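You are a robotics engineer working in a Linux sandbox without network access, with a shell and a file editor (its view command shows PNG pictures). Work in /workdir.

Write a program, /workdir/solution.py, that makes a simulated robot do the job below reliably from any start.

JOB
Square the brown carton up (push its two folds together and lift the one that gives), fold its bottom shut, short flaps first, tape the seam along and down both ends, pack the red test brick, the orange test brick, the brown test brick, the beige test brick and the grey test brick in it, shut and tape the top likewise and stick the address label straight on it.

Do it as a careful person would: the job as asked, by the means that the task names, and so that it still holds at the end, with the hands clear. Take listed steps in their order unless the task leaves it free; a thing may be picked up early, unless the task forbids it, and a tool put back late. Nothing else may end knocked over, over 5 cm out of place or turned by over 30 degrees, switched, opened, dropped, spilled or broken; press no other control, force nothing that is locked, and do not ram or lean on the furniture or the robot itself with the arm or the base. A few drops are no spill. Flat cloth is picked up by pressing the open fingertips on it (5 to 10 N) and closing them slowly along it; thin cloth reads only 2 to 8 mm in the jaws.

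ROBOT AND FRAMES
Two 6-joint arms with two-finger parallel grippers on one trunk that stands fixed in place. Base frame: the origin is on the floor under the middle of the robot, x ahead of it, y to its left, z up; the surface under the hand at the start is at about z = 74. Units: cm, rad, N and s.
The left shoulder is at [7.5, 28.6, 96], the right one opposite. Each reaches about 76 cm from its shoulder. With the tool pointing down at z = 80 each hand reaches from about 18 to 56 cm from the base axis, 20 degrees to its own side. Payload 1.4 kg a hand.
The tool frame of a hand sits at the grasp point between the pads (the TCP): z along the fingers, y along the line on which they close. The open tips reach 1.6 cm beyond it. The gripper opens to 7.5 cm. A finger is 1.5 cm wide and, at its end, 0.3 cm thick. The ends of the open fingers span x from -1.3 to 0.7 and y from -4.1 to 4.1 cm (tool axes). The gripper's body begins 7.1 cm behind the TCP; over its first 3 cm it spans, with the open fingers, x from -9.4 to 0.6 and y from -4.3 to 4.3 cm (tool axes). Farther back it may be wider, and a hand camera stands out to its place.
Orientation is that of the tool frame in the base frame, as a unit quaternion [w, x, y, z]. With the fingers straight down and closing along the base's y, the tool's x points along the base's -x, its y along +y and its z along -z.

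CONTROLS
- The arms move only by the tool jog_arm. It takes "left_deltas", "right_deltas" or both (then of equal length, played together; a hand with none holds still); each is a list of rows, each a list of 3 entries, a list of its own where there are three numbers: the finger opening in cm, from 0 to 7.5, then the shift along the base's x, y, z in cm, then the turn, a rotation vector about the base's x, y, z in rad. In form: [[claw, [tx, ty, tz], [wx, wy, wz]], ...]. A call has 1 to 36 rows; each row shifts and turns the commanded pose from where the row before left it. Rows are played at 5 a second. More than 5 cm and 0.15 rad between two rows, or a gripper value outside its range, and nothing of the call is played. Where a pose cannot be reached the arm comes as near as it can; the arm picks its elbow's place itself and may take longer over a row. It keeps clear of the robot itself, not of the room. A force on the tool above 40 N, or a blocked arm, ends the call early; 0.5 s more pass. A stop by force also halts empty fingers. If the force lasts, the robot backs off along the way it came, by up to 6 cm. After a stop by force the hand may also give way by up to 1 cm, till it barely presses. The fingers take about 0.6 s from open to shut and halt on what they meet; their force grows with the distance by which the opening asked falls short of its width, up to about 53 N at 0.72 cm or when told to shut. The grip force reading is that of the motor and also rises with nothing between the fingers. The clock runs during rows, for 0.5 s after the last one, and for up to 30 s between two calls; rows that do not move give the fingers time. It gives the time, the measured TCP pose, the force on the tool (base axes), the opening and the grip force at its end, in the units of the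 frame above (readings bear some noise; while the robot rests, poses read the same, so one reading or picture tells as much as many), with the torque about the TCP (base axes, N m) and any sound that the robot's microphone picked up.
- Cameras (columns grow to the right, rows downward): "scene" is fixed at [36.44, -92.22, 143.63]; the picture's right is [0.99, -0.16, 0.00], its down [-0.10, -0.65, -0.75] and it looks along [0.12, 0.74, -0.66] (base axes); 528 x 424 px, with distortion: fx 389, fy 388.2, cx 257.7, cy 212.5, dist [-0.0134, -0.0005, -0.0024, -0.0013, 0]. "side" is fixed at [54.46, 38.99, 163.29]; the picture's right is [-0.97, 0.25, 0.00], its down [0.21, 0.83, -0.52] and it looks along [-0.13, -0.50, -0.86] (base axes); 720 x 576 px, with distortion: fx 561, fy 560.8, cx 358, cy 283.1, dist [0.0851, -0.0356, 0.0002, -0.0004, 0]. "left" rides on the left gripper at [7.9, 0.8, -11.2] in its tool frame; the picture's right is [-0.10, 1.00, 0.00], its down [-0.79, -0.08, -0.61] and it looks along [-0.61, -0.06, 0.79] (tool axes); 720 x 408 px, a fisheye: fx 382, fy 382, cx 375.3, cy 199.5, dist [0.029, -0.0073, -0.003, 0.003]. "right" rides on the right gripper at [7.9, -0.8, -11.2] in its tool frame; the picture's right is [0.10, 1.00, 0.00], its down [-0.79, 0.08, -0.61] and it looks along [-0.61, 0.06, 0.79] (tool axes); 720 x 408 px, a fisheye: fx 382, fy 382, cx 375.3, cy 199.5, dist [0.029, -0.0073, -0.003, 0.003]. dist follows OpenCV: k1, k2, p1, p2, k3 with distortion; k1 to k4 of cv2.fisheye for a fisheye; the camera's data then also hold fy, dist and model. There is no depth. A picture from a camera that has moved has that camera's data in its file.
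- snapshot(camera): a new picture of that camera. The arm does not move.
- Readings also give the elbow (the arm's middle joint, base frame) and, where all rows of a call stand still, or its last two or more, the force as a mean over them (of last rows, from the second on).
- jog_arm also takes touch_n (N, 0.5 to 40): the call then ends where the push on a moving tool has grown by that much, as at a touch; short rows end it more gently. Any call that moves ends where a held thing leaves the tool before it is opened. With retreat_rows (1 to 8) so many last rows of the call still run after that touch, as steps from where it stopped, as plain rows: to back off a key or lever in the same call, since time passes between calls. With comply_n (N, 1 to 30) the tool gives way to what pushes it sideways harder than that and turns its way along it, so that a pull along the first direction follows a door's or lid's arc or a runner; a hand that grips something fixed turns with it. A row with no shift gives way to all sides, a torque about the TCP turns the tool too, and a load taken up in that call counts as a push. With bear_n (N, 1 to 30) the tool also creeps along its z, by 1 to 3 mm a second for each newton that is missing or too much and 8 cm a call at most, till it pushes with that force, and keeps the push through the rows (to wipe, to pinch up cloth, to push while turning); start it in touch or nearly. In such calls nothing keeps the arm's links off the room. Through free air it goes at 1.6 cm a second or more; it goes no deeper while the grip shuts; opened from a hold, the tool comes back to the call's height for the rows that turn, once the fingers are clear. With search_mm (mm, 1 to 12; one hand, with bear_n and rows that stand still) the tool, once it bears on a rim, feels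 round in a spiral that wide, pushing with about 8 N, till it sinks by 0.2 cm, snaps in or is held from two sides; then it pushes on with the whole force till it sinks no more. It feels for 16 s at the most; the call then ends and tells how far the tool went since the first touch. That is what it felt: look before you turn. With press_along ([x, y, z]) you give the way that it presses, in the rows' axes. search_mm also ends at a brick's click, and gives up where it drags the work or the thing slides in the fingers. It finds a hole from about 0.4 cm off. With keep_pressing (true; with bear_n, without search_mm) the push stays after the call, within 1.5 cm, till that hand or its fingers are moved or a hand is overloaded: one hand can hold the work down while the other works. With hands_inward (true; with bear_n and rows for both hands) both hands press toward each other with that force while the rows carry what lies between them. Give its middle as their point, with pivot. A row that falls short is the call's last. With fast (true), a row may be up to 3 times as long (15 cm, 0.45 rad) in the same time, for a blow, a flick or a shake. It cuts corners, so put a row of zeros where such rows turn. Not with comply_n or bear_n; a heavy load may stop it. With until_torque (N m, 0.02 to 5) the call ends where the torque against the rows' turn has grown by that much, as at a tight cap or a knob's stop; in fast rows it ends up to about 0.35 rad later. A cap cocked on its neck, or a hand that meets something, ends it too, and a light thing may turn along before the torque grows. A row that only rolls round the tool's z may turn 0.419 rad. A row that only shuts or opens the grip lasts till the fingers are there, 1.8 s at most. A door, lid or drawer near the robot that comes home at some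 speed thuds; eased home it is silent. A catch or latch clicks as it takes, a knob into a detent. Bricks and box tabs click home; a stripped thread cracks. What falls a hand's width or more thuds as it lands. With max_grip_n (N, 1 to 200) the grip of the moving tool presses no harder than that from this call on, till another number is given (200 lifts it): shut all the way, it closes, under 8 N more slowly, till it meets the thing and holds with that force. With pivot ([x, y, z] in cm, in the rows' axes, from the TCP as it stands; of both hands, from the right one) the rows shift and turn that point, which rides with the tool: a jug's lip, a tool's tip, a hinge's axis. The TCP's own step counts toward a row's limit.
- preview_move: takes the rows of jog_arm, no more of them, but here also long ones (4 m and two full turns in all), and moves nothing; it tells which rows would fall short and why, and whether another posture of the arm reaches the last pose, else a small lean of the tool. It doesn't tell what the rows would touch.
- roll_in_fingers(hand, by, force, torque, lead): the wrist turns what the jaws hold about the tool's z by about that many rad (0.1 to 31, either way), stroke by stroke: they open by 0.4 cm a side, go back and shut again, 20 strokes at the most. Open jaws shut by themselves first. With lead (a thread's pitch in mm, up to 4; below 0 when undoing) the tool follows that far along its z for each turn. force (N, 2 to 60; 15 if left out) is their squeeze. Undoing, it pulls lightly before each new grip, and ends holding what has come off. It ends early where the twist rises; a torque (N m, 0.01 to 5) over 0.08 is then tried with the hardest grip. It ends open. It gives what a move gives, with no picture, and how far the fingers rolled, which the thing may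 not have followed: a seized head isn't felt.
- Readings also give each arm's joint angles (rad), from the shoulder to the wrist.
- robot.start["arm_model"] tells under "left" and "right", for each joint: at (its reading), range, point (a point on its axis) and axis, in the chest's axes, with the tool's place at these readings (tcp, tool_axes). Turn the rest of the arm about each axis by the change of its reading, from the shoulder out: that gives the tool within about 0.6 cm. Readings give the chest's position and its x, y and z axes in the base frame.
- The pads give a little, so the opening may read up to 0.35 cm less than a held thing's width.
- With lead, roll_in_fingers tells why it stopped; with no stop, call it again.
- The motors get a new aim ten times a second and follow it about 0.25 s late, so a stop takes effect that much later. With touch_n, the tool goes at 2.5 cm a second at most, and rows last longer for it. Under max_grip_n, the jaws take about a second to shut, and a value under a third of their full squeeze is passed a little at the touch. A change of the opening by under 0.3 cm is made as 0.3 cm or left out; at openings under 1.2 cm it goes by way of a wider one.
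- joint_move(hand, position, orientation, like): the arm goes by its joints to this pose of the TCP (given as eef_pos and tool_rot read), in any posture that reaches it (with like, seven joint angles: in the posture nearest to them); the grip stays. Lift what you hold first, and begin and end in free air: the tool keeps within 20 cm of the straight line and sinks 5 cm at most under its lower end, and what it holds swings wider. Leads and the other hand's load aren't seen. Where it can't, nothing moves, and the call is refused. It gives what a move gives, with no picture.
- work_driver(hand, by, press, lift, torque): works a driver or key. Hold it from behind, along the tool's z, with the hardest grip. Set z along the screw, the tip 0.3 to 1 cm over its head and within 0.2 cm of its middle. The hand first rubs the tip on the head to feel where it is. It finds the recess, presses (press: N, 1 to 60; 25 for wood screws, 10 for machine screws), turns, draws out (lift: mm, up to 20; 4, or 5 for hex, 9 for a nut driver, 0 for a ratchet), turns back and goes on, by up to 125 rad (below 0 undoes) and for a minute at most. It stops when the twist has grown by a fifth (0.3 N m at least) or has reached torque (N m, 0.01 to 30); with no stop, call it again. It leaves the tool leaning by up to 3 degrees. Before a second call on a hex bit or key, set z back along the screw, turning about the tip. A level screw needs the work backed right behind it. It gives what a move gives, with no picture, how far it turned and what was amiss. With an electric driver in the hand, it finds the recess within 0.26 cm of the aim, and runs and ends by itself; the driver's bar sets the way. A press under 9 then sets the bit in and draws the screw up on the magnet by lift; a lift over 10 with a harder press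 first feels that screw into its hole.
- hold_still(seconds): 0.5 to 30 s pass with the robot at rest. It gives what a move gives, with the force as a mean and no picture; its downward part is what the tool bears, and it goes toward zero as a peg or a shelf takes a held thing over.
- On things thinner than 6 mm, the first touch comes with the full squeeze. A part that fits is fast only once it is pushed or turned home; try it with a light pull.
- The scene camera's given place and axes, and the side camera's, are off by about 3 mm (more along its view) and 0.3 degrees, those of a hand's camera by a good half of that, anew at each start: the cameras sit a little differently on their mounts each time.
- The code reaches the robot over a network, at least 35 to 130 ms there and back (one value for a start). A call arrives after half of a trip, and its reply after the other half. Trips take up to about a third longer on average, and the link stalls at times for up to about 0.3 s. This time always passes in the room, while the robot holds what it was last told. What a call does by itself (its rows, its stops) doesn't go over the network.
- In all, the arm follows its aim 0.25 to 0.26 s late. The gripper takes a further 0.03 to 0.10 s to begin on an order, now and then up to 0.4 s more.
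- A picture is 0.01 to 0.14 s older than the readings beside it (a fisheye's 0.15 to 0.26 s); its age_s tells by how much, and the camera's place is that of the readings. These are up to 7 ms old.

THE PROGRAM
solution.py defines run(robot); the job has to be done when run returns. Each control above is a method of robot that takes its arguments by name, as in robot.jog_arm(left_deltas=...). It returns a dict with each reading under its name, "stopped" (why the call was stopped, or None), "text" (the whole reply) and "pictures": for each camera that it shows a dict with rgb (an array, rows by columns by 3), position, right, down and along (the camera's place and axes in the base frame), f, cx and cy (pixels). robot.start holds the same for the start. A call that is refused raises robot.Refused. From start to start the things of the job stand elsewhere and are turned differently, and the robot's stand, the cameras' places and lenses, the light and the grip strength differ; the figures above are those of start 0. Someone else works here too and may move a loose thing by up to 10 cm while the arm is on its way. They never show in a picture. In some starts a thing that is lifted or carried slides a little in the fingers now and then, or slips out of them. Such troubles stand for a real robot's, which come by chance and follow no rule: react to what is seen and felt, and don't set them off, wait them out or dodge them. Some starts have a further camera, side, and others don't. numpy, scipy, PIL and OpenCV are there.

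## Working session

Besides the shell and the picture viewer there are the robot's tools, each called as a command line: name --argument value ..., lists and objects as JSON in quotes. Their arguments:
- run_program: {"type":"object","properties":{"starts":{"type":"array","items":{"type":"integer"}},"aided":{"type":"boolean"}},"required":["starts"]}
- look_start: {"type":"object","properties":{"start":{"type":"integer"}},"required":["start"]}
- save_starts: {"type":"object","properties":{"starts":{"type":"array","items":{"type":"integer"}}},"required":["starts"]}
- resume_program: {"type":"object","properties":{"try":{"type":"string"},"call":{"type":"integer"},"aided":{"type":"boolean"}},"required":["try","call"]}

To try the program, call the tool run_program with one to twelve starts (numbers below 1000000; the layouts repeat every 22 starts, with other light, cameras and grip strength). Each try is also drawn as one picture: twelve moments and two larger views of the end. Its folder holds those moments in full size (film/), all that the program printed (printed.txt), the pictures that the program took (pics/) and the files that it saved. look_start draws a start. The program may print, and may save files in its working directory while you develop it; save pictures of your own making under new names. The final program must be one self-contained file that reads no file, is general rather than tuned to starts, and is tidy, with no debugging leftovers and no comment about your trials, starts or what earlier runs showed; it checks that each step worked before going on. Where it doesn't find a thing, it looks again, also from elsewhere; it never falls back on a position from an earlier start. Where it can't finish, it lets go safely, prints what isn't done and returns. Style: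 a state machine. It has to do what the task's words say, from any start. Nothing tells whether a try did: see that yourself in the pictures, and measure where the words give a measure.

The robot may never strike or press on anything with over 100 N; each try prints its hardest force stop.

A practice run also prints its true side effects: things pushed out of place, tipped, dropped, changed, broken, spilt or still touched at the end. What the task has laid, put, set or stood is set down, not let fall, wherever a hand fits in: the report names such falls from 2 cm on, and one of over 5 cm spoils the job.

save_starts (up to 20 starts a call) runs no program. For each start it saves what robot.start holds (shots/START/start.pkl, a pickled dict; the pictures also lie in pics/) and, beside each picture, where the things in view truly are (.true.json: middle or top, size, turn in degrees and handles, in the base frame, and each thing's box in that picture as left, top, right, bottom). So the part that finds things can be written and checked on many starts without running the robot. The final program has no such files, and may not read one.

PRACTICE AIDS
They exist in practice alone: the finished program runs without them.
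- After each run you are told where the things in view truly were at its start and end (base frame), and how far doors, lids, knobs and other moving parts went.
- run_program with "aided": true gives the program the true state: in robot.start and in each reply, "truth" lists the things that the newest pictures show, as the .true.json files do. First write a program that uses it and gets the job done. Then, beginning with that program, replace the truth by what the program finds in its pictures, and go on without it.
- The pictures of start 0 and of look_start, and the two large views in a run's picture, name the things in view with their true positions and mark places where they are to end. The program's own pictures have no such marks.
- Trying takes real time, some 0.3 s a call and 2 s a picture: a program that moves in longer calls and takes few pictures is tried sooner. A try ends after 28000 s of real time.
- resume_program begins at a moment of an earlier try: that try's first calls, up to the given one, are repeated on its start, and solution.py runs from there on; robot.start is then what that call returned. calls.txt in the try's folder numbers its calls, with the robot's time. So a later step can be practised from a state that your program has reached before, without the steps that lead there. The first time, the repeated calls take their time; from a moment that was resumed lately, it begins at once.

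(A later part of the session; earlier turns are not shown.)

```bash
cd /workdir && cat src/h_flaps.py
```

```text
CREASE = 45
DRIFT = vec(-1.3, -1.6, 4)  # how the carton gives while its short flaps are creased
CORNER = 5.5  # the opening with which the left hand fits round the carton's edge


def on_flap(out, angle, radius, lift=0.0):
    """A point over a flap's outer face and that face's normal, in the carton's frame.

    out is the way that the flap's wall faces; angle is 0 for an open flap and 90 for a shut one."""
    hinge = LONG * out if out[0] else SHORT * out - 0.4 * Z
    fold = turn(np.cross(out, Z), angle)
    return hinge + fold @ (radius * Z + lift * out), fold @ out


def at_end_walls(axis, left, right, squeeze=9.0, gap=0.0):
    """Commands for the closed fingertips to squeeze the end walls along the y of a frame; left and right are headings."""
    poses = {"right": (-1, heading(*right) @ turn(Z, 30)), "left": (1, heading(*left) @ turn(Z, 20))}
    return {hand: ARMS[hand].lean(axis * tip(R, (0, side * (LENGTH / 2 + 0.55 + gap), 0)), axis.R @ vec(0, -side * squeeze, 0.07 * squeeze))
            for hand, (side, R) in poses.items()}


def in_step(*steps):
    return {hand: [step[hand] for step in steps] for hand in HANDS}


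class Folding(Squaring):
    """Folding the upper flaps of the standing carton."""

    @property
    def box(self):
        return rim(self.upright, self.carton.numbers)

    def at(self, hand, R, point, force=(0, 0, 0)):
        """The command that holds the fingertips at a point of the carton, pushing with a force."""
        return ARMS[hand].lean(self.box * tip(R, point), self.box.R @ vec(*force))

    def bearing(self, force):
        """The command with which the left hand bears on the carton with a force, or with as much of it as the soft arm
        allows: an arm that trails its command by more than 9 cm counts as blocked."""
        commands = (ARMS["left"].lean(self.rest, self.box.R @ vec(*force) * share) for share in 0.97 ** np.arange(70))
        return next((command for command in commands if command.gap(self.rig.pose("left"))[0] < 8.0), self.rest)

    def bear_down(self, pose, *force):
        """Makes the left fingertips bear on the carton from where they are read to be."""
        self.rest = pose.shifted(self.rig.pose("left")(TIP) - pose(TIP))
        self.brace(*force)

    def brace(self, *force):
        if not self.rig.move(left=self.bearing(force), speed=1.2, rest=2):
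            raise Setback("the left hand could not bear on the carton", "seek_carton")

    def ready(self, claws, hover, unfold=False):
        """Takes the hands to their poses by the standing carton, hover(), and follows it if it is seen to stand elsewhere."""
        for _ in range(3):
            self.check_place(14, 25)
            before, poses = self.box, hover()
            for hand, pose in poses.items():
                self.travel(hand, pose, claws[hand])
            self.rig.settle(**poses)
            if not self.look(self.carton, "scene", *poses, count=60, unfold=unfold):
                break
            distance, angle = before.gap(self.box)
            if distance < 2 and angle < 7:
                return
        raise Setback("the carton was not where it had been", "seek_carton")

    def check_place(self, distance=4.5, angle=11):
        """The carton has to stand at the work place; the more often a step has failed, the less exactly."""
        if (on_table(self.carton.numbers).gap(on_table(self.work_place)) > vec(distance, angle) * max(1, self.tries - 1)).any():
            raise Setback("the carton has strayed from the work place", "shift_carton")

    def squeeze_ends(self, tips):
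        """Takes the carton between the closed fingertips; tips(squeeze, gap) gives the commands for both hands."""
        rig = self.rig
        for hand, pose in tips(0, 3).items():
            self.travel(hand, pose, 0)
        rig.settle(**tips(0, 3))
        rig.move(**in_step(tips(0), tips(9)), speed=0.7, spin=3, rest=2)
        span = np.linalg.norm(rig.pose("left")(TIP) - rig.pose("right")(TIP))
        self.note("squeezed %.1f" % span, ["scene"])
        if abs(span - LENGTH - 1) > 2.5:
            raise Setback("the carton is not between the fingertips", "seek_carton")

    def shift_carton(self):
        """Slides the carton back to the work place. One whose walls can still shear is drawn by a flap instead."""
        if not self.upright and self.carton.numbers[7] < 50:
            return "crease_flaps"

        def tips(squeeze, gap=0.0):
            return at_end_walls(self.box * Pose((-5.5, 0, -4.5)), (-100, 32), (20, 26), squeeze, gap)

        self.squeeze_ends(tips)
        self.carton.numbers[:3] = self.work_place
        self.rig.move(**tips(9), speed=0.8, spin=2, rest=3)
        self.rig.move(**in_step(tips(0), tips(0, 3)), speed=1)
        self.inspect()
        return self.broken_off

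    def poke(self, hand, side, angle, push=0.0, lift=0.5):
        """The closed fingertips on the short flap at the left (side 1) or the right (side -1)."""
        point, normal = on_flap(side * Y, angle, 6.5, lift)
        if hand == "left":
            R = heading(-88, 24, -X)
        elif side < 0:
            R = plumb(np.interp(angle, [0, 90, 148], [32, 18, 10]), np.interp(angle, [0, 90, 153], [5, -16, -24]))
        else:
            R = plumb(np.interp(angle, [40, 90, 148], [25, 18, 10]), np.interp(angle, [40, 90, 148], [-18, -5, 8]))
        return self.at(hand, R, point, -push * normal)

    def by_right_flap(self, angle, radius=5.0, down=0.0):
        """The right hand with the right short flap between its fingers."""
        R = turn(-X, angle) @ turn(Y, -25) @ frame(-Z, -X)
        pose = self.at("right", R, on_flap(-Y, angle, radius)[0], (0, 0, -down))
        return pose.turned(turn(Z, self.carton.numbers[3] - 90), self.box(-SHORT * Y))

    def crease_flaps(self):
        """The open tube shears away from a push. So the right hand pinches its short flap, draws the carton by it to the
        work place and bends it in, which wedges the walls square; then the left hand bends the other one as far."""
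        rig, (_, at_left, _, at_right) = self.rig, np.minimum(self.carton.numbers[4:], CREASE)
        self.ready({"left": OPEN, "right": 5}, lambda: {"left": VIEW_CARTON["left"], "right": self.by_right_flap(at_right, 11)})
        rig.move(right=[self.by_right_flap(at_right, radius) for radius in (10, 5)], speed=1.2)
        rig.grip("right", 0)
        self.note("pinched %.2f" % rig.width("right"))
        if rig.width("right") < 0.12:
            raise Setback("the short flap is not in the fingers", "seek_carton")
        self.carton.numbers[:4] = *(self.work_place - DRIFT), 90
        rig.move(right=self.by_right_flap(at_right, down=0.3), speed=1, spin=3)
        rig.move(right=[self.by_right_flap(angle, down=1.5) for angle in np.linspace(at_right, CREASE + 3, 5)], speed=1, spin=4, rest=2)
        self.note("rolled")
        self.travel("left", self.poke("left", 1, at_left, lift=4.5), 0)
        rig.move(left=[self.poke("left", 1, angle, 3.5) for angle in np.linspace(at_left, CREASE, 4)], speed=1, rest=4)
        self.note("creased")
        rig.move(left=self.poke("left", 1, 24, lift=4), right=[self.by_right_flap(angle, down=0.5) for angle in (34, 24)], speed=1.2, spin=4)
        rig.grip("right", 4)
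        rig.move(right=self.by_right_flap(24, 11), speed=2)
        self.carton.numbers[[0, 1, 2, 5, 7]] = *self.work_place, 24, 24

    def short_flaps(self):
        """Folds both short flaps in together, then each in turn far past shut, so that they stay down."""
        rig, deepest = self.rig, (136, 136) if self.upright else (153, 147)
        _, at_left, _, at_right = np.minimum(self.carton.numbers[4:], 40)
        self.ready({"left": 0, "right": 0}, lambda: {"right": self.poke("right", -1, at_right, lift=4), "left": self.poke("left", 1, at_left, lift=4)})
        self.check_place()
        sweep = [(a, f) for a, f in ((-10, 0), (0, 0), (15, 3), (30, 4), (50, 4), (70, 4), (88, 3)) if a > min(at_left, at_right) - 8]
        rig.move(left=[self.poke("left", 1, a, f) for a, f in sweep], right=[self.poke("right", -1, a, f) for a, f in sweep], speed=1)
        self.note("both")
        rig.move(right=[self.poke("right", -1, a, 4) for a in (110, 125, deepest[0])], speed=1)
        rig.wait(8)
        self.note("right over")
        rig.move(right=[self.poke("right", -1, a) for a in (120, 90, 65)], left=[self.poke("left", 1, a) for a in (70, 45, 25)], speed=1.5)
        back = self.at("left", heading(-88, 14, -X), (0, LENGTH / 2 + 0.5, -3))
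        rig.move(left=[self.poke("left", 1, 0, lift=4), back.shifted(2 * self.box.R[:, 1]), back])
        outside = self.poke("right", 1, 32, lift=5)
        rig.move(right=[outside.shifted(3 * Z - 9 * self.box.R[:, 1]), outside.shifted(3 * Z), outside, self.poke("right", 1, 32)])
        rig.move(right=[self.poke("right", 1, a, 4) for a in (50, 70, 90, 110, 125, deepest[1])], speed=1)
        rig.wait(8)
        self.note("left over")
        rig.move(right=[self.poke("right", 1, a) for a in (120, 90, 65)], speed=1.5)
        rig.move(right=rig.aim["right"].shifted(9 * Z), left=back.shifted(6 * self.box.R[:, 1] + 5 * Z))
        self.carton.numbers[[5, 7]] = self.carton.expected[[5, 7]] = 82
        self.inspect()
        if self.carton.numbers[[5, 7]].min() < 45:
            raise Setback("the short flaps do not stay down")

    def on_near(self, across, height, dip, force=(0, 0, 0)):
        return self.at("right", heading(12, dip), (across, -3, height), force)

    def on_far(self, angle, lead=0, force=(0, 0, 0), along=8.0):
        """The left hand with the far flap between its fingers, rolled ahead of it by lead degrees."""
        return self.at("left", turn(-Y, angle + lead) @ heading(-90, 20), on_flap(X, angle, 7)[0] + along * Y, force)

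    def over_short_flaps(self, height, push=0.0, across=-3.4):
        """The right hand across both short flaps: its fingertips on the left one and the corner of its body on the right one."""
        return self.at("right", plumb(5, 45), (across, 6, height), (0, 0, -push))

    def roll_far_flap(self, *angles, lead=0, rest=2):
        self.rig.move(left=[self.on_far(angle, lead, (0, 0, -1)) for angle in angles], speed=1, spin=5, rest=rest)

    def pinch_far_flap(self, angle):
        rig = self.rig
        self.ready({"left": OPEN, "right": 0}, lambda: {"right": self.on_near(-13, 8, 45), "left": self.on_far(angle, along=16)}, unfold=True)
        if self.carton.numbers[[5, 7]].min() < 40 and self.tries < 4:
            raise Setback("a short flap stands open", "short_flaps")
        self.check_place()
        rig.move(left=self.on_far(angle), speed=1.5)
        rig.move(left=self.on_far(angle, force=(0, 0, -1)), claws={"left": 0}, rest=3)
        self.note("pinched %.2f" % rig.width("left"))
        if not 0.12 < rig.width("left") < 0.8:
            raise Setback("the far flap is not in the fingers", "seek_carton")

    def start_far_flap(self):
        """Short flaps that stand a little high jam the long ones. They are held down till the far flap is over them."""
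        rig = self.rig
        self.travel("right", self.over_short_flaps(11, across=0.5))
        rig.move(right=self.over_short_flaps(6.5, across=0.5), speed=1.2, rest=2)
        if self.box.inv()(rig.pose("right")(TIP))[2] > 8:
            raise Setback("the right hand did not get between the long flaps", "seek_carton")
        steps = ((3, 0, -1), (1.5, 0, -3.2), (-0.8, 0, -3.4), (-0.8, 5, -3.4))
        rig.move(right=[self.over_short_flaps(*step) for step in steps], speed=0.8, rest=2)
        self.note("bridged", ["left"])
        for angles in ((15, 28), (40, 52)):
            self.roll_far_flap(*angles, lead=6)
            jammed = rig.width("left") > 0.6 or rig.pose("left").gap(self.on_far(angles[-1], 6))[0] > 2.5
            self.note("started w%.2f %.1f" % (rig.width("left"), rig.pose("left").gap(self.on_far(angles[-1], 6))[0]))
            if jammed:
                self.roll_far_flap(*range(angles[0], 0, -15), 0)
                break
        rig.move(right=self.over_short_flaps(11), speed=2)
        if jammed:
            raise Setback("the far flap does not give", "seek_carton", then="short_flaps")

    def fold_near_flap(self, far, firm):
        """The right fingertips push the near flap shut, against the left hand's pinch, and stay on it."""
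        rig = self.rig
        self.travel("right", self.on_near(-12, 7.3, 45))
        self.roll_far_flap(far)
        held = rig.pose("left").inv() * self.box
        for steps in (((-9, 7.3, 45, 2, 0), (-5.5, 6.5, 45, 6, 2), (-3, 4, 50, 4, 5)), ((-3, 0.3, 55, 0, 8),)):
            rig.move(right=[self.on_near(across, height, dip, (ahead * firm, 0, -down)) for across, height, dip, ahead, down in steps],
                     left=[self.on_far(far, force=(-ahead * firm, 0, -1)) for *_, ahead, _ in steps], speed=1, rest=2)
            pinch = (self.box * held.inv())(TIP)
            box = self.box.turned(turn(Z, wrap(yaw_of(rig.pose("left") * held) - yaw_of(self.box))), pinch)
            self.carton.numbers[:3] = *(box.p + rig.pose("left")(TIP) - pinch)[:2], yaw_of(box)
            self.note("follow %s tip %s" % (self.carton.numbers[:3].round(1), self.box.inv()(rig.pose("right")(TIP)).round(1)))
            if self.box.inv()(rig.pose("right")(TIP))[0] < -7:
                raise Setback("the near flap does not give", "seek_carton", then=None if self.upright else "short_flaps")

    def long_flaps(self):
        """Creases both long flaps, which then stay more than half shut."""
        rig, (far, near) = self.rig, np.minimum(self.carton.numbers[[4, 6]], 55)
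        if min(far, near) > 35:
            return
        self.pinch_far_flap(far)
        if far < 25 and self.upright:
            self.start_far_flap()
            far = 48
        far = far if far > 25 else 0
        self.fold_near_flap(far, near < 25)
        self.roll_far_flap(*(angle for angle in (20, 40, 60, 72) if angle > far), lead=6, rest=15)
        self.note("far 72")
        self.roll_far_flap(58, 48, rest=1)
        rig.grip("left", 3)
        rig.move(left=self.on_far(48, along=17), speed=1.5)
        rig.move(right=[self.on_near(-5, 6, 50), self.on_near(-9, 11, 50)], speed=2)
        self.carton.numbers[[4, 6]] = 50

    def astride(self, height, push=0.0):
        """The right fingertips on either side of the seam."""
        return self.at("right", plumb(0, -12 - 1.8 * height), (0, -8, height), (0, 0, -push))

    def at_corner(self, gap, height, force=(0, 0, 0)):
        """The left hand round the upper left edge: one fingertip across the seam and the other against the end wall."""
        R = heading(-90, 46) @ turn(Z, -90)
        reach = CORNER / 2 * np.abs(R[:, 1])
        return self.at("left", R, vec(-0.5, LENGTH / 2 + gap, BOARD / 2 + height) - reach, force)

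    def shut_flaps(self):
        """The right hand presses both long flaps shut, and the left one takes them over."""
        rig = self.rig
        self.ready({"left": CORNER, "right": OPEN}, lambda: {"left": self.at_corner(7, 5), "right": self.astride(9.5)}, unfold=True)
        if self.carton.numbers[[4, 6]].min() < 35:
            raise Setback("the long flaps stand open", "long_flaps")
        self.check_place(2.5, 4)
        steps = ((7.5, 0, OPEN), (6, 0, OPEN), (4.5, 0, OPEN), *zip(np.linspace(3.6, 0.2, 9), np.linspace(1, 14, 9), np.linspace(OPEN, 3.5, 9)))
        rig.play({"right": [(self.astride(height, push), claw) for height, push, claw in (*steps, *steps[-1:] * 5)]})
        self.note("astride %s" % self.box.inv()(rig.pose("right")(TIP)).round(1))
        if abs(self.box.inv()(rig.pose("right")(TIP))[2]) > 1.6:
            raise Setback("the long flaps do not go shut", "seek_carton")
        self.carton.numbers[4:] = 90
        self.ready({"left": CORNER}, lambda: {"left": self.at_corner(3, 2.5)})
        rig.move(left=[self.at_corner(1, 1.3), self.at_corner(0, 1.3, (0, -2.5, 0)), self.at_corner(0, 0, (0, -2.5, -4))], speed=0.6, rest=2)
        self.note("corner %s" % (self.box.R.T @ (rig.pose("left")(TIP) - self.at_corner(0, 0)(TIP))).round(1))
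        if np.linalg.norm(rig.pose("left")(TIP) - self.at_corner(0, 0)(TIP)) > 1.6:
            raise Setback("the left hand missed the carton's edge", "seek_carton")
        self.bear_down(self.at_corner(0, 0), 0, -2.5, -11)
        self.holding = True
        rig.move(right=[self.astride(0), self.astride(7)], speed=1.5)
        self.travel("right", VIEW_CARTON["right"], OPEN)
        seen = self.look(self.carton, "scene", *HANDS, count=60)
        self.note("held %s" % self.box.inv()(rig.pose("left")(TIP)).round(1))
        if not seen or self.carton.numbers[[4, 6]].min() < 70:
            raise Setback("the left hand does not hold both long flaps", "seek_carton")
```

```bash
cd /workdir && cat src/a_base.py src/b_rig.py
```

```text
import itertools
import math
import re
from collections import Counter
from contextlib import suppress
from functools import lru_cache, partial

import cv2
import numpy as np
from scipy.optimize import least_squares
from scipy.spatial.transform import Rotation

X, Y, Z = np.eye(3)
HANDS = ("left", "right")
OPEN = 7.5
TABLE = 74.0
TIP = np.array([0, 0, 1.6])


def vec(*v):
    return np.array(v, float)


def unit(v):
    v = np.asarray(v, float)
    return v / np.linalg.norm(v)


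def from_rotvec(v):
    return cv2.Rodrigues(np.array(v, float))[0]


def rotvec(R):
    return Rotation.from_matrix(R).as_rotvec()


def turn(axis, degrees):
    """Rotation matrix about an axis."""
    return from_rotvec(unit(axis) * math.radians(degrees))


def frame(z, x_hint):
    """Tool axes with the fingers along z and the camera's side towards x_hint."""
    z = unit(z)
    x = unit(np.asarray(x_hint, float) - z * np.dot(x_hint, z))
    return np.column_stack([x, np.cross(z, x), z])


def wrap(degrees, period=360.0):
    return (degrees + period / 2) % period - period / 2


class Pose:
    """A place and axes; a * b chains two poses, a(points) maps points."""

    def __init__(self, p=(0, 0, 0), R=None):
        self.p = np.array(p, float)
        self.R = np.eye(3) if R is None else np.array(R, float)

    def __mul__(self, other):
        return Pose(self.p + self.R @ other.p, self.R @ other.R)

    def __call__(self, points):
        return np.asarray(points, float) @ self.R.T + self.p

    def inv(self):
        return Pose(-self.R.T @ self.p, self.R.T)

    def shifted(self, d):
        return Pose(self.p + np.asarray(d, float), self.R)

    def turned(self, R, about=None):
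        about = self.p if about is None else np.asarray(about, float)
        return Pose(about + R @ (self.p - about), R @ self.R)

    def towards(self, other, t):
        return Pose(self.p + t * (other.p - self.p), from_rotvec(t * rotvec(other.R @ self.R.T)) @ self.R)

    def gap(self, other):
        """Distance in cm and angle in degrees to another pose."""
        return np.linalg.norm(other.p - self.p), math.degrees(np.linalg.norm(rotvec(other.R @ self.R.T)))


class Arm:
    """The six joints of one arm in closed form; the left arm mirrors the right."""

    LIMITS = np.array([[-148, 173], [-88, 118], [14, 175], [-88, 88], [2, 178], [-118, 118]], float)
    RESERVE = np.array([[3, -3], [3, -3], [12, -3], [3, -3], [3, -3], [3, -3]], float)
    SPRINGS = np.radians([8000, 8000, 8000, 1000, 1000, 1000])  # N cm per degree
    UPPER, FORE, FORE_TILT, WRIST, HAND, OFFSET = 26.4, 25.22, 13.76, 7.4, 16.63, 4.4

    def __init__(self, hand, error=np.zeros(9)):
        self.sign = 1 if hand == "right" else -1
        self.calibrate(error)

    def calibrate(self, error):
        """error holds the degrees by which each joint stands beyond its reading, then the tool's shift in mid reach."""
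        self.offsets = np.array(error[:6], float)
        self.limits = self.LIMITS + self.offsets[:, None]
        self.base = vec(6, -30 * self.sign, 96)
        middle = Pose((38, -18 * self.sign, 85), frame(-Z, -X))
        self.base = self.base + middle.p + error[6:9] - self.chain(self.solve(middle)[0] + self.offsets)[0].p

    def solve(self, pose):
        """Joint angles in degrees for a pose, and the reach left over in cm."""
        x, _, z = pose.R.T
        wrist = pose.p - self.OFFSET * x - self.HAND * z - self.base
        out = unit(vec(wrist[0], wrist[1], 0))
        pitch = math.atan2(-z[2], z @ out)
        yaw = math.asin(np.clip(z @ np.cross(Z, out), -1, 1))
        under = -math.sin(pitch) * out - math.cos(pitch) * Z
        roll = math.atan2(np.cross(under, x) @ z, under @ x)
        r, h = wrist @ out - 2 - self.WRIST * math.cos(pitch), wrist[2] + self.WRIST * math.sin(pitch)
        span = math.hypot(r, h)
        bend = math.acos(np.clip((span ** 2 - self.UPPER ** 2 - self.FORE ** 2) / (2 * self.UPPER * self.FORE), -1, 1))
        lean = math.atan2(r, h) - math.atan2(self.FORE * math.sin(bend), self.UPPER + self.FORE * math.cos(bend))
        swing, lean, bend, pitch, yaw, roll = np.degrees([math.atan2(out[1], out[0]), lean, bend, pitch, yaw, roll])
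        elbow = bend + self.FORE_TILT
        q = vec(self.sign * swing, lean, elbow, wrap(pitch - lean - elbow + 90), 90 - self.sign * yaw, self.sign * roll)
        return q, self.UPPER + self.FORE - span

    def chain(self, q):
        """The tool's pose at these joint angles, with each joint's axis and a point on it."""
        s = self.sign
        R, at = turn(Z, s * q[0]), self.base
        axes, points = [s * Z], [at]
        links = [(2 * X, Y, q[1]), (self.UPPER * Z, Y, q[2] - 90),
                 (self.FORE * (turn(Y, -self.FORE_TILT) @ X), Y, q[3]),
                 (self.WRIST * X, -s * Z, q[4] - 90), (0 * X, s * X, q[5])]
        for link, axis, angle in links:
            at = at + R @ link
            axes.append(R @ axis)
            points.append(at)
            R = R @ turn(axis, angle)
        tool = Pose(at, R) * Pose((self.HAND, 0, -self.OFFSET), frame(X, -Z))
        return tool, np.array(axes), np.array(points)

    def lean(self, pose, force, at=None):
        """The command under which the soft arm rests at a pose while it exerts a force at a point."""
        q, _ = self.solve(pose)
        tool, axes, points = self.chain(q)
        at = pose(TIP) if at is None else at
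        bent = self.chain(q + np.cross(axes, at - points) @ force / self.SPRINGS)[0]
        return bent * tool.inv() * pose

    def nearest(self, pose):
        """The pose itself if it is within reach, else one that keeps its fingertips and gives up some of its turn."""
        low, high = (self.limits + self.RESERVE).T
        q, spare = self.solve(pose)
        if spare > 0 and (low <= q).all() and (q <= high).all():
            return pose

        def miss(angles):
            tool = self.chain(angles)[0]
            return np.r_[tool(TIP) - pose(TIP), 4 * rotvec(tool.R @ pose.R.T)]

        return self.chain(least_squares(miss, np.clip(q, low + 0.1, high - 0.1), bounds=(low, high), max_nfev=25).x)[0]

    def swing(self, start, end):
        """The poses, one a row, on the way from one pose to another with every joint turning evenly."""
        a, b = (self.solve(self.nearest(pose))[0] for pose in (start, end))
        count = max(1, math.ceil(np.abs(b - a).max() / 6))
        return [self.chain(a + (i + 1) / count * (b - a))[0] for i in range(count)]

    def margin(self, *poses):
        """Degrees to the nearest joint limit over these poses; a cm of spare reach counts as ten."""
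        worst = np.inf
        for pose in poses:
            q, spare = self.solve(pose)
            worst = min(worst, (q - self.limits[:, 0]).min(), (self.limits[:, 1] - q).min(), 10 * spare)
        return worst


ARMS = {hand: Arm(hand) for hand in HANDS}  # as they truly are, once calibrated
NOMINAL = {hand: Arm(hand) for hand in HANDS}  # as the robot takes them to be


def tip(R, point):
    """The tool pose with these axes whose fingertips are at a point."""
    return Pose(np.asarray(point, float) - R @ TIP, R)


def heading(azimuth, dip, camera=-Z):
    """Tool axes with the fingers pointing along an azimuth and so many degrees below the horizon."""
    return frame(turn(Z, azimuth) @ turn(Y, dip) @ X, camera)


def plumb(ahead, left):
    """Tool axes with the camera to the left and the fingers pointing down, swung ahead and left by so many degrees."""
    return turn(Y, -ahead) @ turn(X, left) @ frame(-Z, Y)


def level(point, yaw):
    return Pose(point, turn(Z, yaw))


def yaw_of(pose):
    return math.degrees(math.atan2(pose.R[1, 0], pose.R[0, 0]))


def nudge(step):
    """A small pose from a shift in cm and a rotation vector in degrees."""
    return Pose(step[:3], from_rotvec(np.radians(step[3:6])))


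class Setback(Exception):
    """A step did not work out; the state named, or else the same one, is to be tried next.

    A state that only looks or tidies up leads back to the one that failed, or to the one named as then."""

    def __init__(self, reason, state=None, then=None):
        super().__init__(reason)
        self.state, self.then = state, then


class Rig:
    """Both arms: keeps track of the poses aimed at and plays paths as rows, with the joints' friction made up for."""

    FRICTION = vec(0.27, 0.9, 0.35, 0.57, 0.47, 0.42)  # degrees by which each joint trails its command
    SAG = vec(0, 0.15, -0.8, 0, 0, 0)

    def __init__(self, robot):
        self.robot = robot
        self.last = robot.start
        self.aim = {h: self.pose(h) for h in HANDS}
        self.sent = {h: self.reading(h) for h in HANDS}
        self.drag = {h: np.zeros(6) for h in HANDS}
        self.claw = {h: OPEN for h in HANDS}
        self.heard, self.stops = Counter(), 0

    def reading(self, hand):
        w, x, y, z = self.last[hand + "_tool_rot"]
        return Pose(self.last[hand + "_eef_pos"], Rotation.from_quat([x, y, z, w]).as_matrix())

    def joints(self, hand):
        return np.degrees(np.delete(self.last[hand + "_joint angles"], 2))

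    def pose(self, hand):
        return ARMS[hand].chain(self.joints(hand) + ARMS[hand].offsets)[0]

    def calibrate(self, hand, error):
        arm = ARMS[hand]
        motors = arm.solve(self.aim[hand])[0] - arm.offsets
        arm.calibrate(error)
        self.aim[hand] = arm.chain(motors + arm.offsets)[0]

    def force(self, hand):
        return np.array(self.last.get(hand + "_mean force", self.last[hand + "_wrist_force"]))

    def width(self, hand):
        return self.last[hand + "_grip_width"]

    def commands(self, hand, poses):
        """What to command for these poses: each joint leads by its friction, in the way that it goes."""
        arm, out = ARMS[hand], []
        low, high = (arm.LIMITS + arm.RESERVE / 2).T
        before = arm.solve(self.aim[hand])[0]
        for pose in poses:
            q = arm.solve(pose)[0]
            self.drag[hand] = np.clip(self.drag[hand] + np.clip(3 * (q - before), -0.7, 0.7), -1, 1)
            motors = q - arm.offsets + self.drag[hand] * self.FRICTION + self.SAG
            out.append(NOMINAL[hand].chain(np.clip(motors, low, high))[0])
            before = q
        return out

    def even(self, paths):
        """The same paths, of one length and with every step that is too long for a row split up."""
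        out, before = {h: [] for h in paths}, dict(self.aim)
        for k in range(max(map(len, paths.values()))):
            step = {h: path[min(k, len(path) - 1)] for h, path in paths.items()}
            gaps = [before[h].gap(pose) for h, (pose, _) in step.items()]
            n = max(1, *(math.ceil(max(d / 3.6, a / 6.5)) for d, a in gaps))
            for h, (pose, claw) in step.items():
                out[h] += [(before[h].towards(pose, (i + 1) / n), claw) for i in range(n)]
                before[h] = pose
        return out

    def jog(self, paths):
        """One call with these rows. Gives the number of rows that were played."""
        sent = {h: self.commands(h, [pose for pose, _ in path]) for h, path in paths.items()}
        rows = {h + "_deltas": [[float(claw), (b.p - a.p).tolist(), rotvec(b.R @ a.R.T).tolist()]
                                for a, b, (_, claw) in zip([self.sent[h]] + sent[h], sent[h], path)] for h, path in paths.items()}
        try:
            self.last = self.robot.jog_arm(**rows)
        except self.robot.Refused as refusal:
            raise Setback(f"a move was refused: {refusal}") from refusal
        self.heard.update(re.findall(r"\w+", self.last.get("heard") or ""))
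        ended = re.search(r"(?:out of reach.*?|stopped in )row (\d+)", self.last["text"])
        played = min(int(ended[1]) if ended else np.inf, *map(len, paths.values()))
        for hand, path in paths.items():
            (self.aim[hand], self.claw[hand]), self.sent[hand] = path[played - 1], sent[hand][played - 1]
        return played

    def play(self, paths):
        """Plays, for each hand named, a list of (pose, opening), one a row. Tells whether all rows ran.

        It goes on after a row that falls just short, and, a little wider, after open fingers have lost touch with something.
        Any stop takes the push off both hands; that of a hand which was not at fault is built up again."""
        paths, ran = self.even({h: [(ARMS[h].nearest(pose), claw) for pose, claw in path] for h, path in paths.items()}), True
        for _ in range(12):
            count, idle = max(map(len, paths.values())), {h: self.reading(h) for h in HANDS if h not in paths}
            played = self.jog({h: path[:math.ceil(count / math.ceil(count / 36))] for h, path in paths.items()})
            text, paths = self.last["text"], {h: path[played:] for h, path in paths.items()}
            short = re.search(r"\(row \d+: (.*?); short by ([\d.]+) cm", text)
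            if self.last["stopped"]:
                parted = [h for h in HANDS if f"({h} hand): the held thing left" in text and self.claw[h] > 0]
                going = [h for h in HANDS if parted or (ran and h not in paths and f"({h} hand)" not in text)]
                paths, ran = {h: [(self.aim[h], self.claw[h]), *paths.get(h, [])] for h in going}, ran and bool(parted)
                for h in parted:
                    paths[h] = [(pose, max(claw, min(self.claw[h] + 0.35, OPEN)) if claw else 0) for pose, claw in paths[h]]
                self.aim, self.sent = {h: self.pose(h) for h in HANDS}, {h: idle.get(h) or self.reading(h) for h in HANDS}
                self.stops += 1
                if not paths:
                    return False
                paths = self.even(paths)
            elif "out of reach" in text and (not short or "meet" in short[1] or float(short[2]) > 1):
                return False
            elif played == count:
                return ran
        return False

    def move(self, speed=3.0, spin=6.0, rest=1, claws=None, **goals):
        """Takes the hands named through their poses in straight lines, in step with each other."""
        goals = {h: [g] if isinstance(g, Pose) else list(g) for h, g in goals.items()}
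        claws = {**self.claw, **(claws or {})}
        paths = {h: [] for h in goals}
        here = dict(self.aim)
        for k in range(max(len(g) for g in goals.values())):
            there = {h: g[min(k, len(g) - 1)] for h, g in goals.items()}
            gaps = [here[h].gap(there[h]) for h in goals]
            n = max(1, *(math.ceil(max(d / speed, a / spin) - 1e-6) for d, a in gaps))
            for h in goals:
                paths[h] += [(here[h].towards(there[h], (i + 1) / n), claws[h]) for i in range(n)]
            here = there
        return self.play({h: path + [path[-1]] * rest for h, path in paths.items()})

    def grip(self, hand, claw, rows=3):
        return self.play({hand: [(self.aim[hand], claw)] * rows})

    def wait(self, seconds):
        self.last = self.robot.hold_still(seconds=seconds)

    def glide(self, claws=None, **goals):
        """Takes the hands named through their poses with every joint turning evenly."""
        claws, paths = {**self.claw, **(claws or {})}, {}
        for hand, goal in goals.items():
            stops = [self.aim[hand], *([goal] if isinstance(goal, Pose) else goal)]
            poses = [pose for a, b in zip(stops, stops[1:]) for pose in ARMS[hand].swing(a, b)]
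            paths[hand] = [(pose, claws[hand]) for pose in poses + poses[-1:]]
        return self.play(paths)

    def catch_up(self, hand, aim):
        """In free air, takes the standing command to be the one for this aim."""
        self.aim[hand] = aim
        self.sent[hand] = self.commands(hand, [aim])[0]

    def unwind(self, hand):
        """Lifts an arm a little, by its joints, and turns those that have been pushed to their ends back into range."""
        joints = np.clip(self.joints(hand) - (0, 4, 0, 0, 0, 0), *(Arm.LIMITS + (8, -8)).T)
        goal = NOMINAL[hand].chain(joints)[0]
        with suppress(self.robot.Refused):
            self.last = self.robot.joint_move(hand=hand, position=goal.p.tolist(), like=np.insert(np.radians(joints), 2, 0).tolist(),
                                              orientation=np.roll(Rotation.from_matrix(goal.R).as_quat(), 1).tolist())
        self.aim[hand], self.sent[hand] = self.pose(hand), self.reading(hand)

    def settle(self, within=0.35, **expected):
        """In free air, corrects the command till the tools are read where they are expected."""
        expected = {hand: ARMS[hand].nearest(pose) for hand, pose in expected.items()}
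        for _ in range(2):
            goals = {}
            for hand, pose in expected.items():
                distance, angle = self.pose(hand).gap(pose)
                if distance > within or angle > 2:
                    goals[hand] = self.aim[hand]
                    self.catch_up(hand, self.pose(hand) * pose.inv() * self.aim[hand])
            if not goals:
                break
            self.move(**goals, speed=1.5)
```

```bash
cd /workdir && cat src/f_gun.py src/g_square.py
```

```text
GUN_WEIGHT = 5.0
WORK = Pose((-19.3, 3.2, -0.4), frame(turn(Y, -15) @ -Z, X))  # the grip for taping, with the camera towards the roller
CARRY = [Pose((-20.3, 3.2, -0.4), frame(turn(Y, -tilt) @ -Z, -X)) for tilt in (20, 30, 42)]  # grips for moving the gun
PARKING = ((43, -60, 30), (41, -66, 20), (48, -72, 0), (48, -78, -10))  # the first two suit both kinds of grip


class Gun(Bench):
    """Picking the tape gun up and laying it down, always with the right hand."""

    def with_gun(self, gun):
        """The command under which the hand carries the gun at a pose."""
        return ARMS["right"].lean(gun * self.gun_grip, GUN_WEIGHT * Z, gun(BALANCE))

    def holds_gun(self):
        return 1.6 < self.rig.width("right") < 3.4 and self.rig.claw["right"] == 0

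    def reach(self, grip, *places):
        """The least margin of the arm's joints for a grip on the gun lying at these places."""
        return ARMS["right"].margin(*((gun_lying(*place) * grip).shifted(rise * Z) for place in places for rise in (0, 7)))

    def take_gun(self, grip, rise=3.0):
        rig = self.rig

        def hold():
            return gun_lying(*self.gun.numbers) * grip

        if not self.approach("right", self.gun, lambda: hold().shifted(7 * Z), 6):
            raise Setback("the tape gun was not where it had been", "seek_gun")
        if self.gun_home is None:
            self.gun_home = self.gun.numbers.copy()
        rig.move(right=[hold().shifted(3.5 * Z), hold()], speed=1.5, rest=2)
        rig.grip("right", 0)
        self.gun_grip, lying = grip, gun_lying(*self.gun.numbers)
        self.loads["right"] = [(grip.inv() * pose, prism) for pose, prism in GUN]
        if self.holds_gun():
            rig.move(right=[self.with_gun(lying), self.with_gun(lying.shifted(rise * Z))], speed=1)
        self.check_gun()

    def check_gun(self):
        if not self.holds_gun():
            self.rig.grip("right", 6)
            self.gun_grip, self.loads["right"] = None, []
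            self.rig.move(right=self.rig.aim["right"].shifted(8 * Z))
            raise Setback("the tape gun is not in the hand", "seek_gun")

    def lay_gun(self, place):
        rig, lying = self.rig, gun_lying(*place)
        self.travel("right", self.with_gun(lying.shifted(3 * Z)))
        self.check_gun()
        rig.settle(right=lying.shifted(3 * Z) * self.gun_grip)
        rig.move(right=[self.with_gun(lying.shifted(0.3 * Z)), lying * self.gun_grip], speed=0.7, rest=2)
        rig.grip("right", 6)
        self.gun_grip, self.loads["right"] = None, []
        rig.move(right=rig.aim["right"].shifted(7 * Z), speed=2, rest=2)
        self.gun.numbers = vec(*place)
        if not self.look(self.gun, "right"):
            raise Setback("the tape gun is not where it was laid", "seek_gun")

    def move_gun(self, place):
        if not self.gun_grip:
            self.take_gun(max(CARRY, key=lambda grip: min(self.reach(grip, self.gun.numbers, place), 20)))
        self.lay_gun(place)

    def return_gun(self):
        """Lays the gun back where it lay at first, or just beside that place if the carton now stands too near."""
        blocks = blocks_of(self.carton.parts())

        def merit(place):
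            hands = [arm_balls("right", gun_lying(*place) * grip, 6) for grip in CARRY]
            room = clearance(np.vstack([body_points(gun_shape(place)), *hands]), blocks)
            return min(room, 1.5) - np.linalg.norm((place - self.gun_home) * (0.4, 0.4, 0.07))

        place = max((self.gun_home + (x, y, yaw) for x in (0, -1.5, 1.5) for y in (0, -1.5, -3) for yaw in (0, 8, 16)), key=merit)
        self.note("gun home %s %.1f" % (place - self.gun_home, merit(place)))
        self.move_gun(place)
        if np.greater(on_table(self.gun.numbers).gap(on_table(self.gun_home)), (3.6 + 0.2 * self.tries, 22)).any():
            raise Setback("the tape gun is not back at its place")


VIEW_CARTON = {"left": Pose((37, 4, 105), heading(-75, 42)), "right": Pose((30, -50, 103), heading(30, 46))}
FOLD_LIMIT = 135


def standing(upright, place, flaps):
    return Thing(partial(standing_shape, upright), (*place, 90 if upright else 85, *flaps), (1 if upright else 8, 15, 15, 15, 15), hinges=[4, 5, 6, 7])


def at_left_fold(place, gap=0.0, height=0.0, push=0.0, down=0.0, tilt=27):
    """The command that sets the closed left fingertips on the table by the flat carton's left fold."""
    R = turn(X, -tilt) @ turn(Y, -15) @ frame(-Z, -X)
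    return ARMS["left"].lean(place * tip(R, (-1, 12.3 + gap, height)), place.R @ vec(0, -push, -down))


def at_right_fold(place, claw, angle, push=0.0, down=0.0, gap=0.0, rise=0.0):
    """The command that holds the right fold at an angle: against the closed fingers, or between the open ones."""
    R = turn(X, 14 if claw else -3) @ turn(Y, -32) @ frame(-Z, -X)
    point = vec(-1, -12.2 - gap - (0 if claw else 0.4), rise - np.interp(angle, (2, 10, 30), (0.3, 0.6, 1.5))) + 17 * (turn(X, -angle) @ -Y)
    return ARMS["right"].lean(place * tip(R, point + claw / 2 * R[:, 1]), place.R @ vec(0, push, -down), place(point))


class Squaring(Gun):
    """From the flat carton to one that stands square and bottom up at the work place."""

    def squaring_room(self, numbers):
        """Above 0 where the carton can be squared up, and 1 or more where there is room and reach to spare."""
        place = on_table(numbers)
        folded = body_points(tube_shape((*numbers[:3], FOLD_LIMIT)))
        hand = arm_balls("left", at_left_fold(place, gap=1.5), 0)
        room = clearance(np.vstack([folded, hand]), self.obstacles())
        reach = min(ARMS["left"].margin(at_left_fold(place, 1, push=15, down=10)),
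                    ARMS["right"].margin(*(at_right_fold(place, *state) for state in ((0, 10, 21), (OPEN, 30, 0, 0, 1), (OPEN, 80, 0, 0, 2, 6)))))
        return min((room - 1.5) / 2.5, (reach - 3) / 14, (place((0, 12, 0))[0] - 35.5) / 2.5)

    def squaring_place(self):
        """The nearest good place for squaring the carton up, at the turn that it has."""
        x, y, yaw = self.carton.numbers[:3]
        if self.squaring_room((x, y, yaw)) > 0.3:
            return vec(x, y, yaw)
        return max((vec(a, b, yaw) for a in range(38, 52, 2) for b in range(-38, -12, 2)),
                   key=lambda p: min(self.squaring_room(p), 1) - 0.01 * math.hypot(p[0] - x, p[1] - y) - 0.025 * max(46 - p[0], 0))

    def find_work_place(self):
        """Where the carton stands while it is folded, taped and packed: turned so that both hands reach all along its seam."""
        for place in np.linspace((43.5, -26, 33), (41.5, -38, 25), 13):
            if clearance(body_points(carton(on_table(place, WALL), SPREAD, SHUT)), self.obstacles()) > 4.5:
                break
        return place

    def clear_gun(self):
        """Moves the gun out of the way of the carton and the hands."""
        room = Block(on_table(self.squaring_place()) * Pose(-11 * Y), (29, 46, 40))
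        lying = Block(on_table(self.carton.numbers) * Pose(-8.5 * Y), (28, 43, 40))
        self.move_gun(next((p for p in PARKING if clearance(body_points(gun_shape(p)), [room, lying]) > 0.5), PARKING[-1]))

    def slide_carton(self):
        """Slides the flat carton under the open fingertips of the right hand to where it can be squared up."""
        rig, arm, goal = self.rig, ARMS["right"], self.squaring_place()
        if np.allclose(goal, self.carton.numbers[:3]):
            return
        self.carton = Thing(flat_shape, self.carton.numbers[:3])
        tool = tip(heading(0, 62), (0, -8.5, 1.0))
        if not self.approach("right", self.carton, lambda: on_table(self.carton.numbers, 9) * tool, OPEN):
            raise Setback("the carton was not where it had been", "seek_carton")
        start, end = on_table(self.carton.numbers), on_table(goal) * Pose(-1.3 * X)
        routes = [[start, start.shifted(start.R @ vec(back, -right, 0)), end] for back, right in ((0, 0.5), (0, 3), (0, 7), (-4, 3))]

        def room(route):
            steps = [a.towards(b, t) for a, b in zip(route, route[1:]) for t in (0.4, 0.7, 1)]
            points = np.vstack([body_points(flat_shape((*s.p[:2], yaw_of(s)))) for s in steps])
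            return min(clearance(points, self.obstacles() + blocks_of(self.gun.parts())), 1.5)

        route = max(routes, key=room)
        self.note("route %.1f to %s" % (room(route), goal))
        rig.move(right=[(start * tool).shifted(2 * Z), arm.lean(start * tool, -7 * Z)], speed=1.2, rest=2)
        rig.move(right=[arm.lean(b * tool, 4 * unit(b.p - a.p) - 7 * Z) for a, b in zip(route, route[1:])], speed=1.2, rest=3)
        rig.move(right=[rig.pose("right").shifted(-0.5 * Z), (end * tool).shifted(12 * Z)], speed=2, rest=2)
        self.carton.numbers[:3] = goal
        if not self.look(self.carton, "right", "scene"):
            raise Setback("the carton was not seen after sliding it", "seek_carton")
        if self.squaring_room(self.carton.numbers) < min(0, self.squaring_room(goal)) - 0.2 - 0.3 * self.tries:
            raise Setback("the carton did not slide to its place")

    def face_folds(self):
        """Takes the open hands over the two folds of the lying carton and finds it afresh. Gives the angle between its walls."""
        self.carton = tube = Thing(tube_shape, np.r_[self.carton.numbers, 2][:4], (20,), hinges=[3])
        for _ in range(3):
            place, opened = on_table(tube.numbers), tube.numbers[3]
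            ready = {"left": at_left_fold(place, 3 + opened / 20, 9), "right": at_right_fold(place, OPEN, opened + 6, gap=1, rise=7)}
            for hand in HANDS:
                self.travel(hand, ready[hand], OPEN)
            self.rig.settle(**ready)
            if not self.look(tube, *HANDS, count=60):
                break
            if place.gap(on_table(tube.numbers))[0] < 2 and abs(tube.numbers[3] - opened) < 15:
                return tube.numbers[3]
        raise Setback("the carton was not where it had been", "seek_carton")

    def set_left_at_fold(self):
        place = on_table(self.carton.numbers)
        self.rig.move(left=[at_left_fold(place, 1.2, 4), at_left_fold(place, 0.9, 1.5)], claws={"left": 0}, speed=1.2)
        self.rig.move(left=at_left_fold(place, 0.8, down=3), speed=0.4)

    def press_folds(self, claw, *steps, speed=0.8):
        """Each step is the right fold's angle and the forces, inward and downward, on it. Gives the gap between the hands."""
        rig, place, tilt = self.rig, on_table(self.carton.numbers), (27, 22, 32)[self.tries % 3]
        if not rig.move(left=[at_left_fold(place, 0.8, 0, 0.72 * push, 6 + push / 5, tilt) for _, push, _ in steps],
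                        right=[at_right_fold(place * Pose(1.1 * Y), claw, *step) for step in steps], speed=speed, rest=2):
            raise Setback("the hands were stopped at the folds")
        self.note("th %d" % steps[-1][0])
        return (rig.pose("left")(TIP) - rig.pose("right")(TIP)) @ place.R[:, 1]

    def open_carton(self):
        """Pushes the two folds together and lifts the right one, which gives, so far that it does not lie flat again."""
        rig, opened = self.rig, self.face_folds()
        if opened > 16:
            return
        if self.squaring_room(self.carton.numbers) < -0.9 and self.visits["slide_carton"] < 4:
            raise Setback("the carton has been moved", "slide_carton")
        place = on_table(self.carton.numbers)
        self.set_left_at_fold()
        rig.move(right=[at_right_fold(place, 0, opened, gap=1.5, rise=rise) for rise in (4, 1.3)], claws={"right": 0}, speed=1.2)
        rig.move(right=at_right_fold(place, 0, opened, gap=1.2), speed=0.4)
        flat = self.press_folds(0, (opened, 0, 0), (opened, 6, 0), speed=0.6)
        force = 23 if opened < 6 else 12
        self.press_folds(0, (opened + 7, 6, 0), (opened + 8, 9, 0))
        closer = flat - self.press_folds(0, (opened + 10, force, 0), (opened + 13, force, 0), (opened + 16, force - 3, 0), (34, 10, 0), (42, 6, 0), speed=1.5)
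        self.note("closer %.1f" % closer)
        if not 2.5 < closer < 7:
            self.press_folds(0, (opened, 5, 0), (opened, 0, 0))
            raise Setback("the carton did not open")
        self.press_folds(0, (52, 5, 0), (64, 4, 0), (77, 4, 1), speed=1.2)
        self.press_folds(0, (70, 0, 0), (50, 0, 0), (35, 0, 0), speed=1.8)
        rig.move(right=[at_right_fold(place, 0, 30, gap=2.5), at_right_fold(place, 0, 30, gap=2, rise=6)], left=at_left_fold(place, 1.5, 1), speed=2)
        self.carton.numbers[3] = 22

    def square(self):
        """Hooks the right fold and takes it far past square, from where the tube springs back to square."""
        rig, opened = self.rig, self.face_folds()
        if opened < 10:
            raise Setback("the carton lies flat", "open_carton")
        place = on_table(self.carton.numbers)
        self.set_left_at_fold()
        rig.move(right=at_right_fold(place, OPEN, opened, gap=1), speed=1.5)
        steps = ((opened, 2, 0), (35, 3, 0), (45, 5, 0), (60, 5, 0), (70, 5, 2), (80, 4, 6), (90, 4, 10))
        self.press_folds(OPEN, *(step for step in steps if step[0] >= min(opened, 90)))
        place = place * Pose(1.1 * Y)
        rig.move(left=[at_left_fold(place, 2, 3, tilt=35), at_left_fold(place, 4, 7, tilt=35), at_left_fold(place, 13, 13)])
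        rig.move(left=VIEW_CARTON["left"].shifted(10 * Y - 6 * Z), claws={"left": OPEN})
        rig.move(right=[at_right_fold(place, OPEN, a, 2, down) for a, down in ((105, 10), (120, 9), (FOLD_LIMIT, 8))], speed=1, rest=4)
        self.note("over")
        rig.move(right=[at_right_fold(place, OPEN, a, rise=rise) for a, rise in ((128, 1), (112, 2), (98, 2.5), (90, 7))], speed=1.5, rest=4)
        self.carton.numbers[3] = 85
        if not self.look(self.carton, "left", "scene", count=60):
            raise Setback("the carton was not seen after squaring it", "seek_carton")
        self.note("rest %s" % self.carton.numbers)
        if self.carton.numbers[3] < 74:
            raise Setback("the carton does not stay square")

    def tip_up(self, depth, bend):
        """Pinches the upper flap of the lying carton and stands the carton on its far end at the work place.

        depth is how far that end lies from the middle of the walls; the flap ends bent in by bend degrees."""
        rig, landing = self.rig, on_table(self.work_place) * Pose((2 - WIDTH / 2, 0, 0))

        def path(side, skew, along, dip):
            shear = -8.5 * math.cos(math.radians(self.carton.numbers[3]))
            start, poses = on_table(self.carton.numbers) * Pose((depth, shear, 0)), []
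            for part, angle, bent, lift in ((0, 0, -dip, 0), (0.1, 20, -dip / 2, 2), (0.6, 40, -8, 2.5), (1, 55, -7, 2),
                                            (1, 68, 0.1 * bend, 0.3), (1, 80, 0.6 * bend, -0.6), (1, 90, bend, -0.7)):
                walls = start.towards(landing, part).shifted(lift * Z) * Pose(R=turn(Y, angle)) * Pose((-depth, 0, WIDTH / 2))
                flap = walls * Pose((-WALL / 2, 0, LONG), turn(Y, -bent))
                poses.append(flap * Pose((-6.4, along + shear, 0), turn(Z, skew) @ frame(X, side * Y)))
            level_with_flap = poses[0].shifted((TABLE + WIDTH + 0.2 - poses[0].p[2]) * Z)
            return [level_with_flap * Pose(-5 * Z), level_with_flap, *poses]

        def merit(way):
            side, skew, along, dip = way
            poses = path(*way)
            margin = ARMS["right"].margin(*poses)
            margin = ease("right", *poses[:4]) if margin > 5 else margin
            return min(margin, 11) - abs(skew) / 12 - abs(along) / 3 - dip / 6

        way = max(((side, side * skew, side * along, dip) for side in (1, -1) for skew in (12, 0, -15, -30) for along in (-2, 1.5, 5) for dip in (15, 22, 29)), key=merit)
        self.note("way %d %d %d %d" % way + " %.0f" % ease("right", *path(*way)))
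        if not self.approach("right", self.carton, lambda: path(*way)[0].shifted(4 * Z), OPEN, cameras=("left", "scene")):
            raise Setback("the carton was not where it had been", "seek_carton")
        ahead, inside, grip, *swing = path(*way)
        rig.move(right=[ahead, inside], speed=1.5)
        rig.move(right=grip.shifted(-0.3 * Z), speed=1, claws={"right": 0}, rest=3)
        self.note("pinched %.2f" % rig.width("right"))
        if rig.width("right") < 0.12:
            rig.move(right=ahead, claws={"right": OPEN})
            raise Setback("the flap is not in the fingers")
        rig.move(right=swing, speed=1.2, spin=4, rest=2)
        self.note("stood")
        rig.move(right=rig.pose("right"), speed=0.7)
        rig.grip("right", 5)
        rig.move(right=(swing[-1] * Pose(-5 * Z)).turned(turn(landing.R[:, 1], -15)).shifted(2 * Z), speed=2)

    def stand_up(self):
        self.work_place = self.find_work_place()
        self.tip_up(WALL / 2 + FLAP, 16)
        self.carton = standing(False, self.work_place, SPREAD)
        self.inspect()

    def inspect(self):
        """Finds the standing carton's place and its flaps' angles. Gives the pictures."""
        for hand in reversed(HANDS):
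            self.travel(hand, VIEW_CARTON[hand], OPEN)
        self.rig.wait(0.5)
        shots = self.eyes.shoot(*self.eyes.errors)
        if not self.eyes.refind(self.carton, shots, 100):
            raise Setback("the carton does not stand at the work place", "seek_carton")
        self.note("inspected")
        return shots
```

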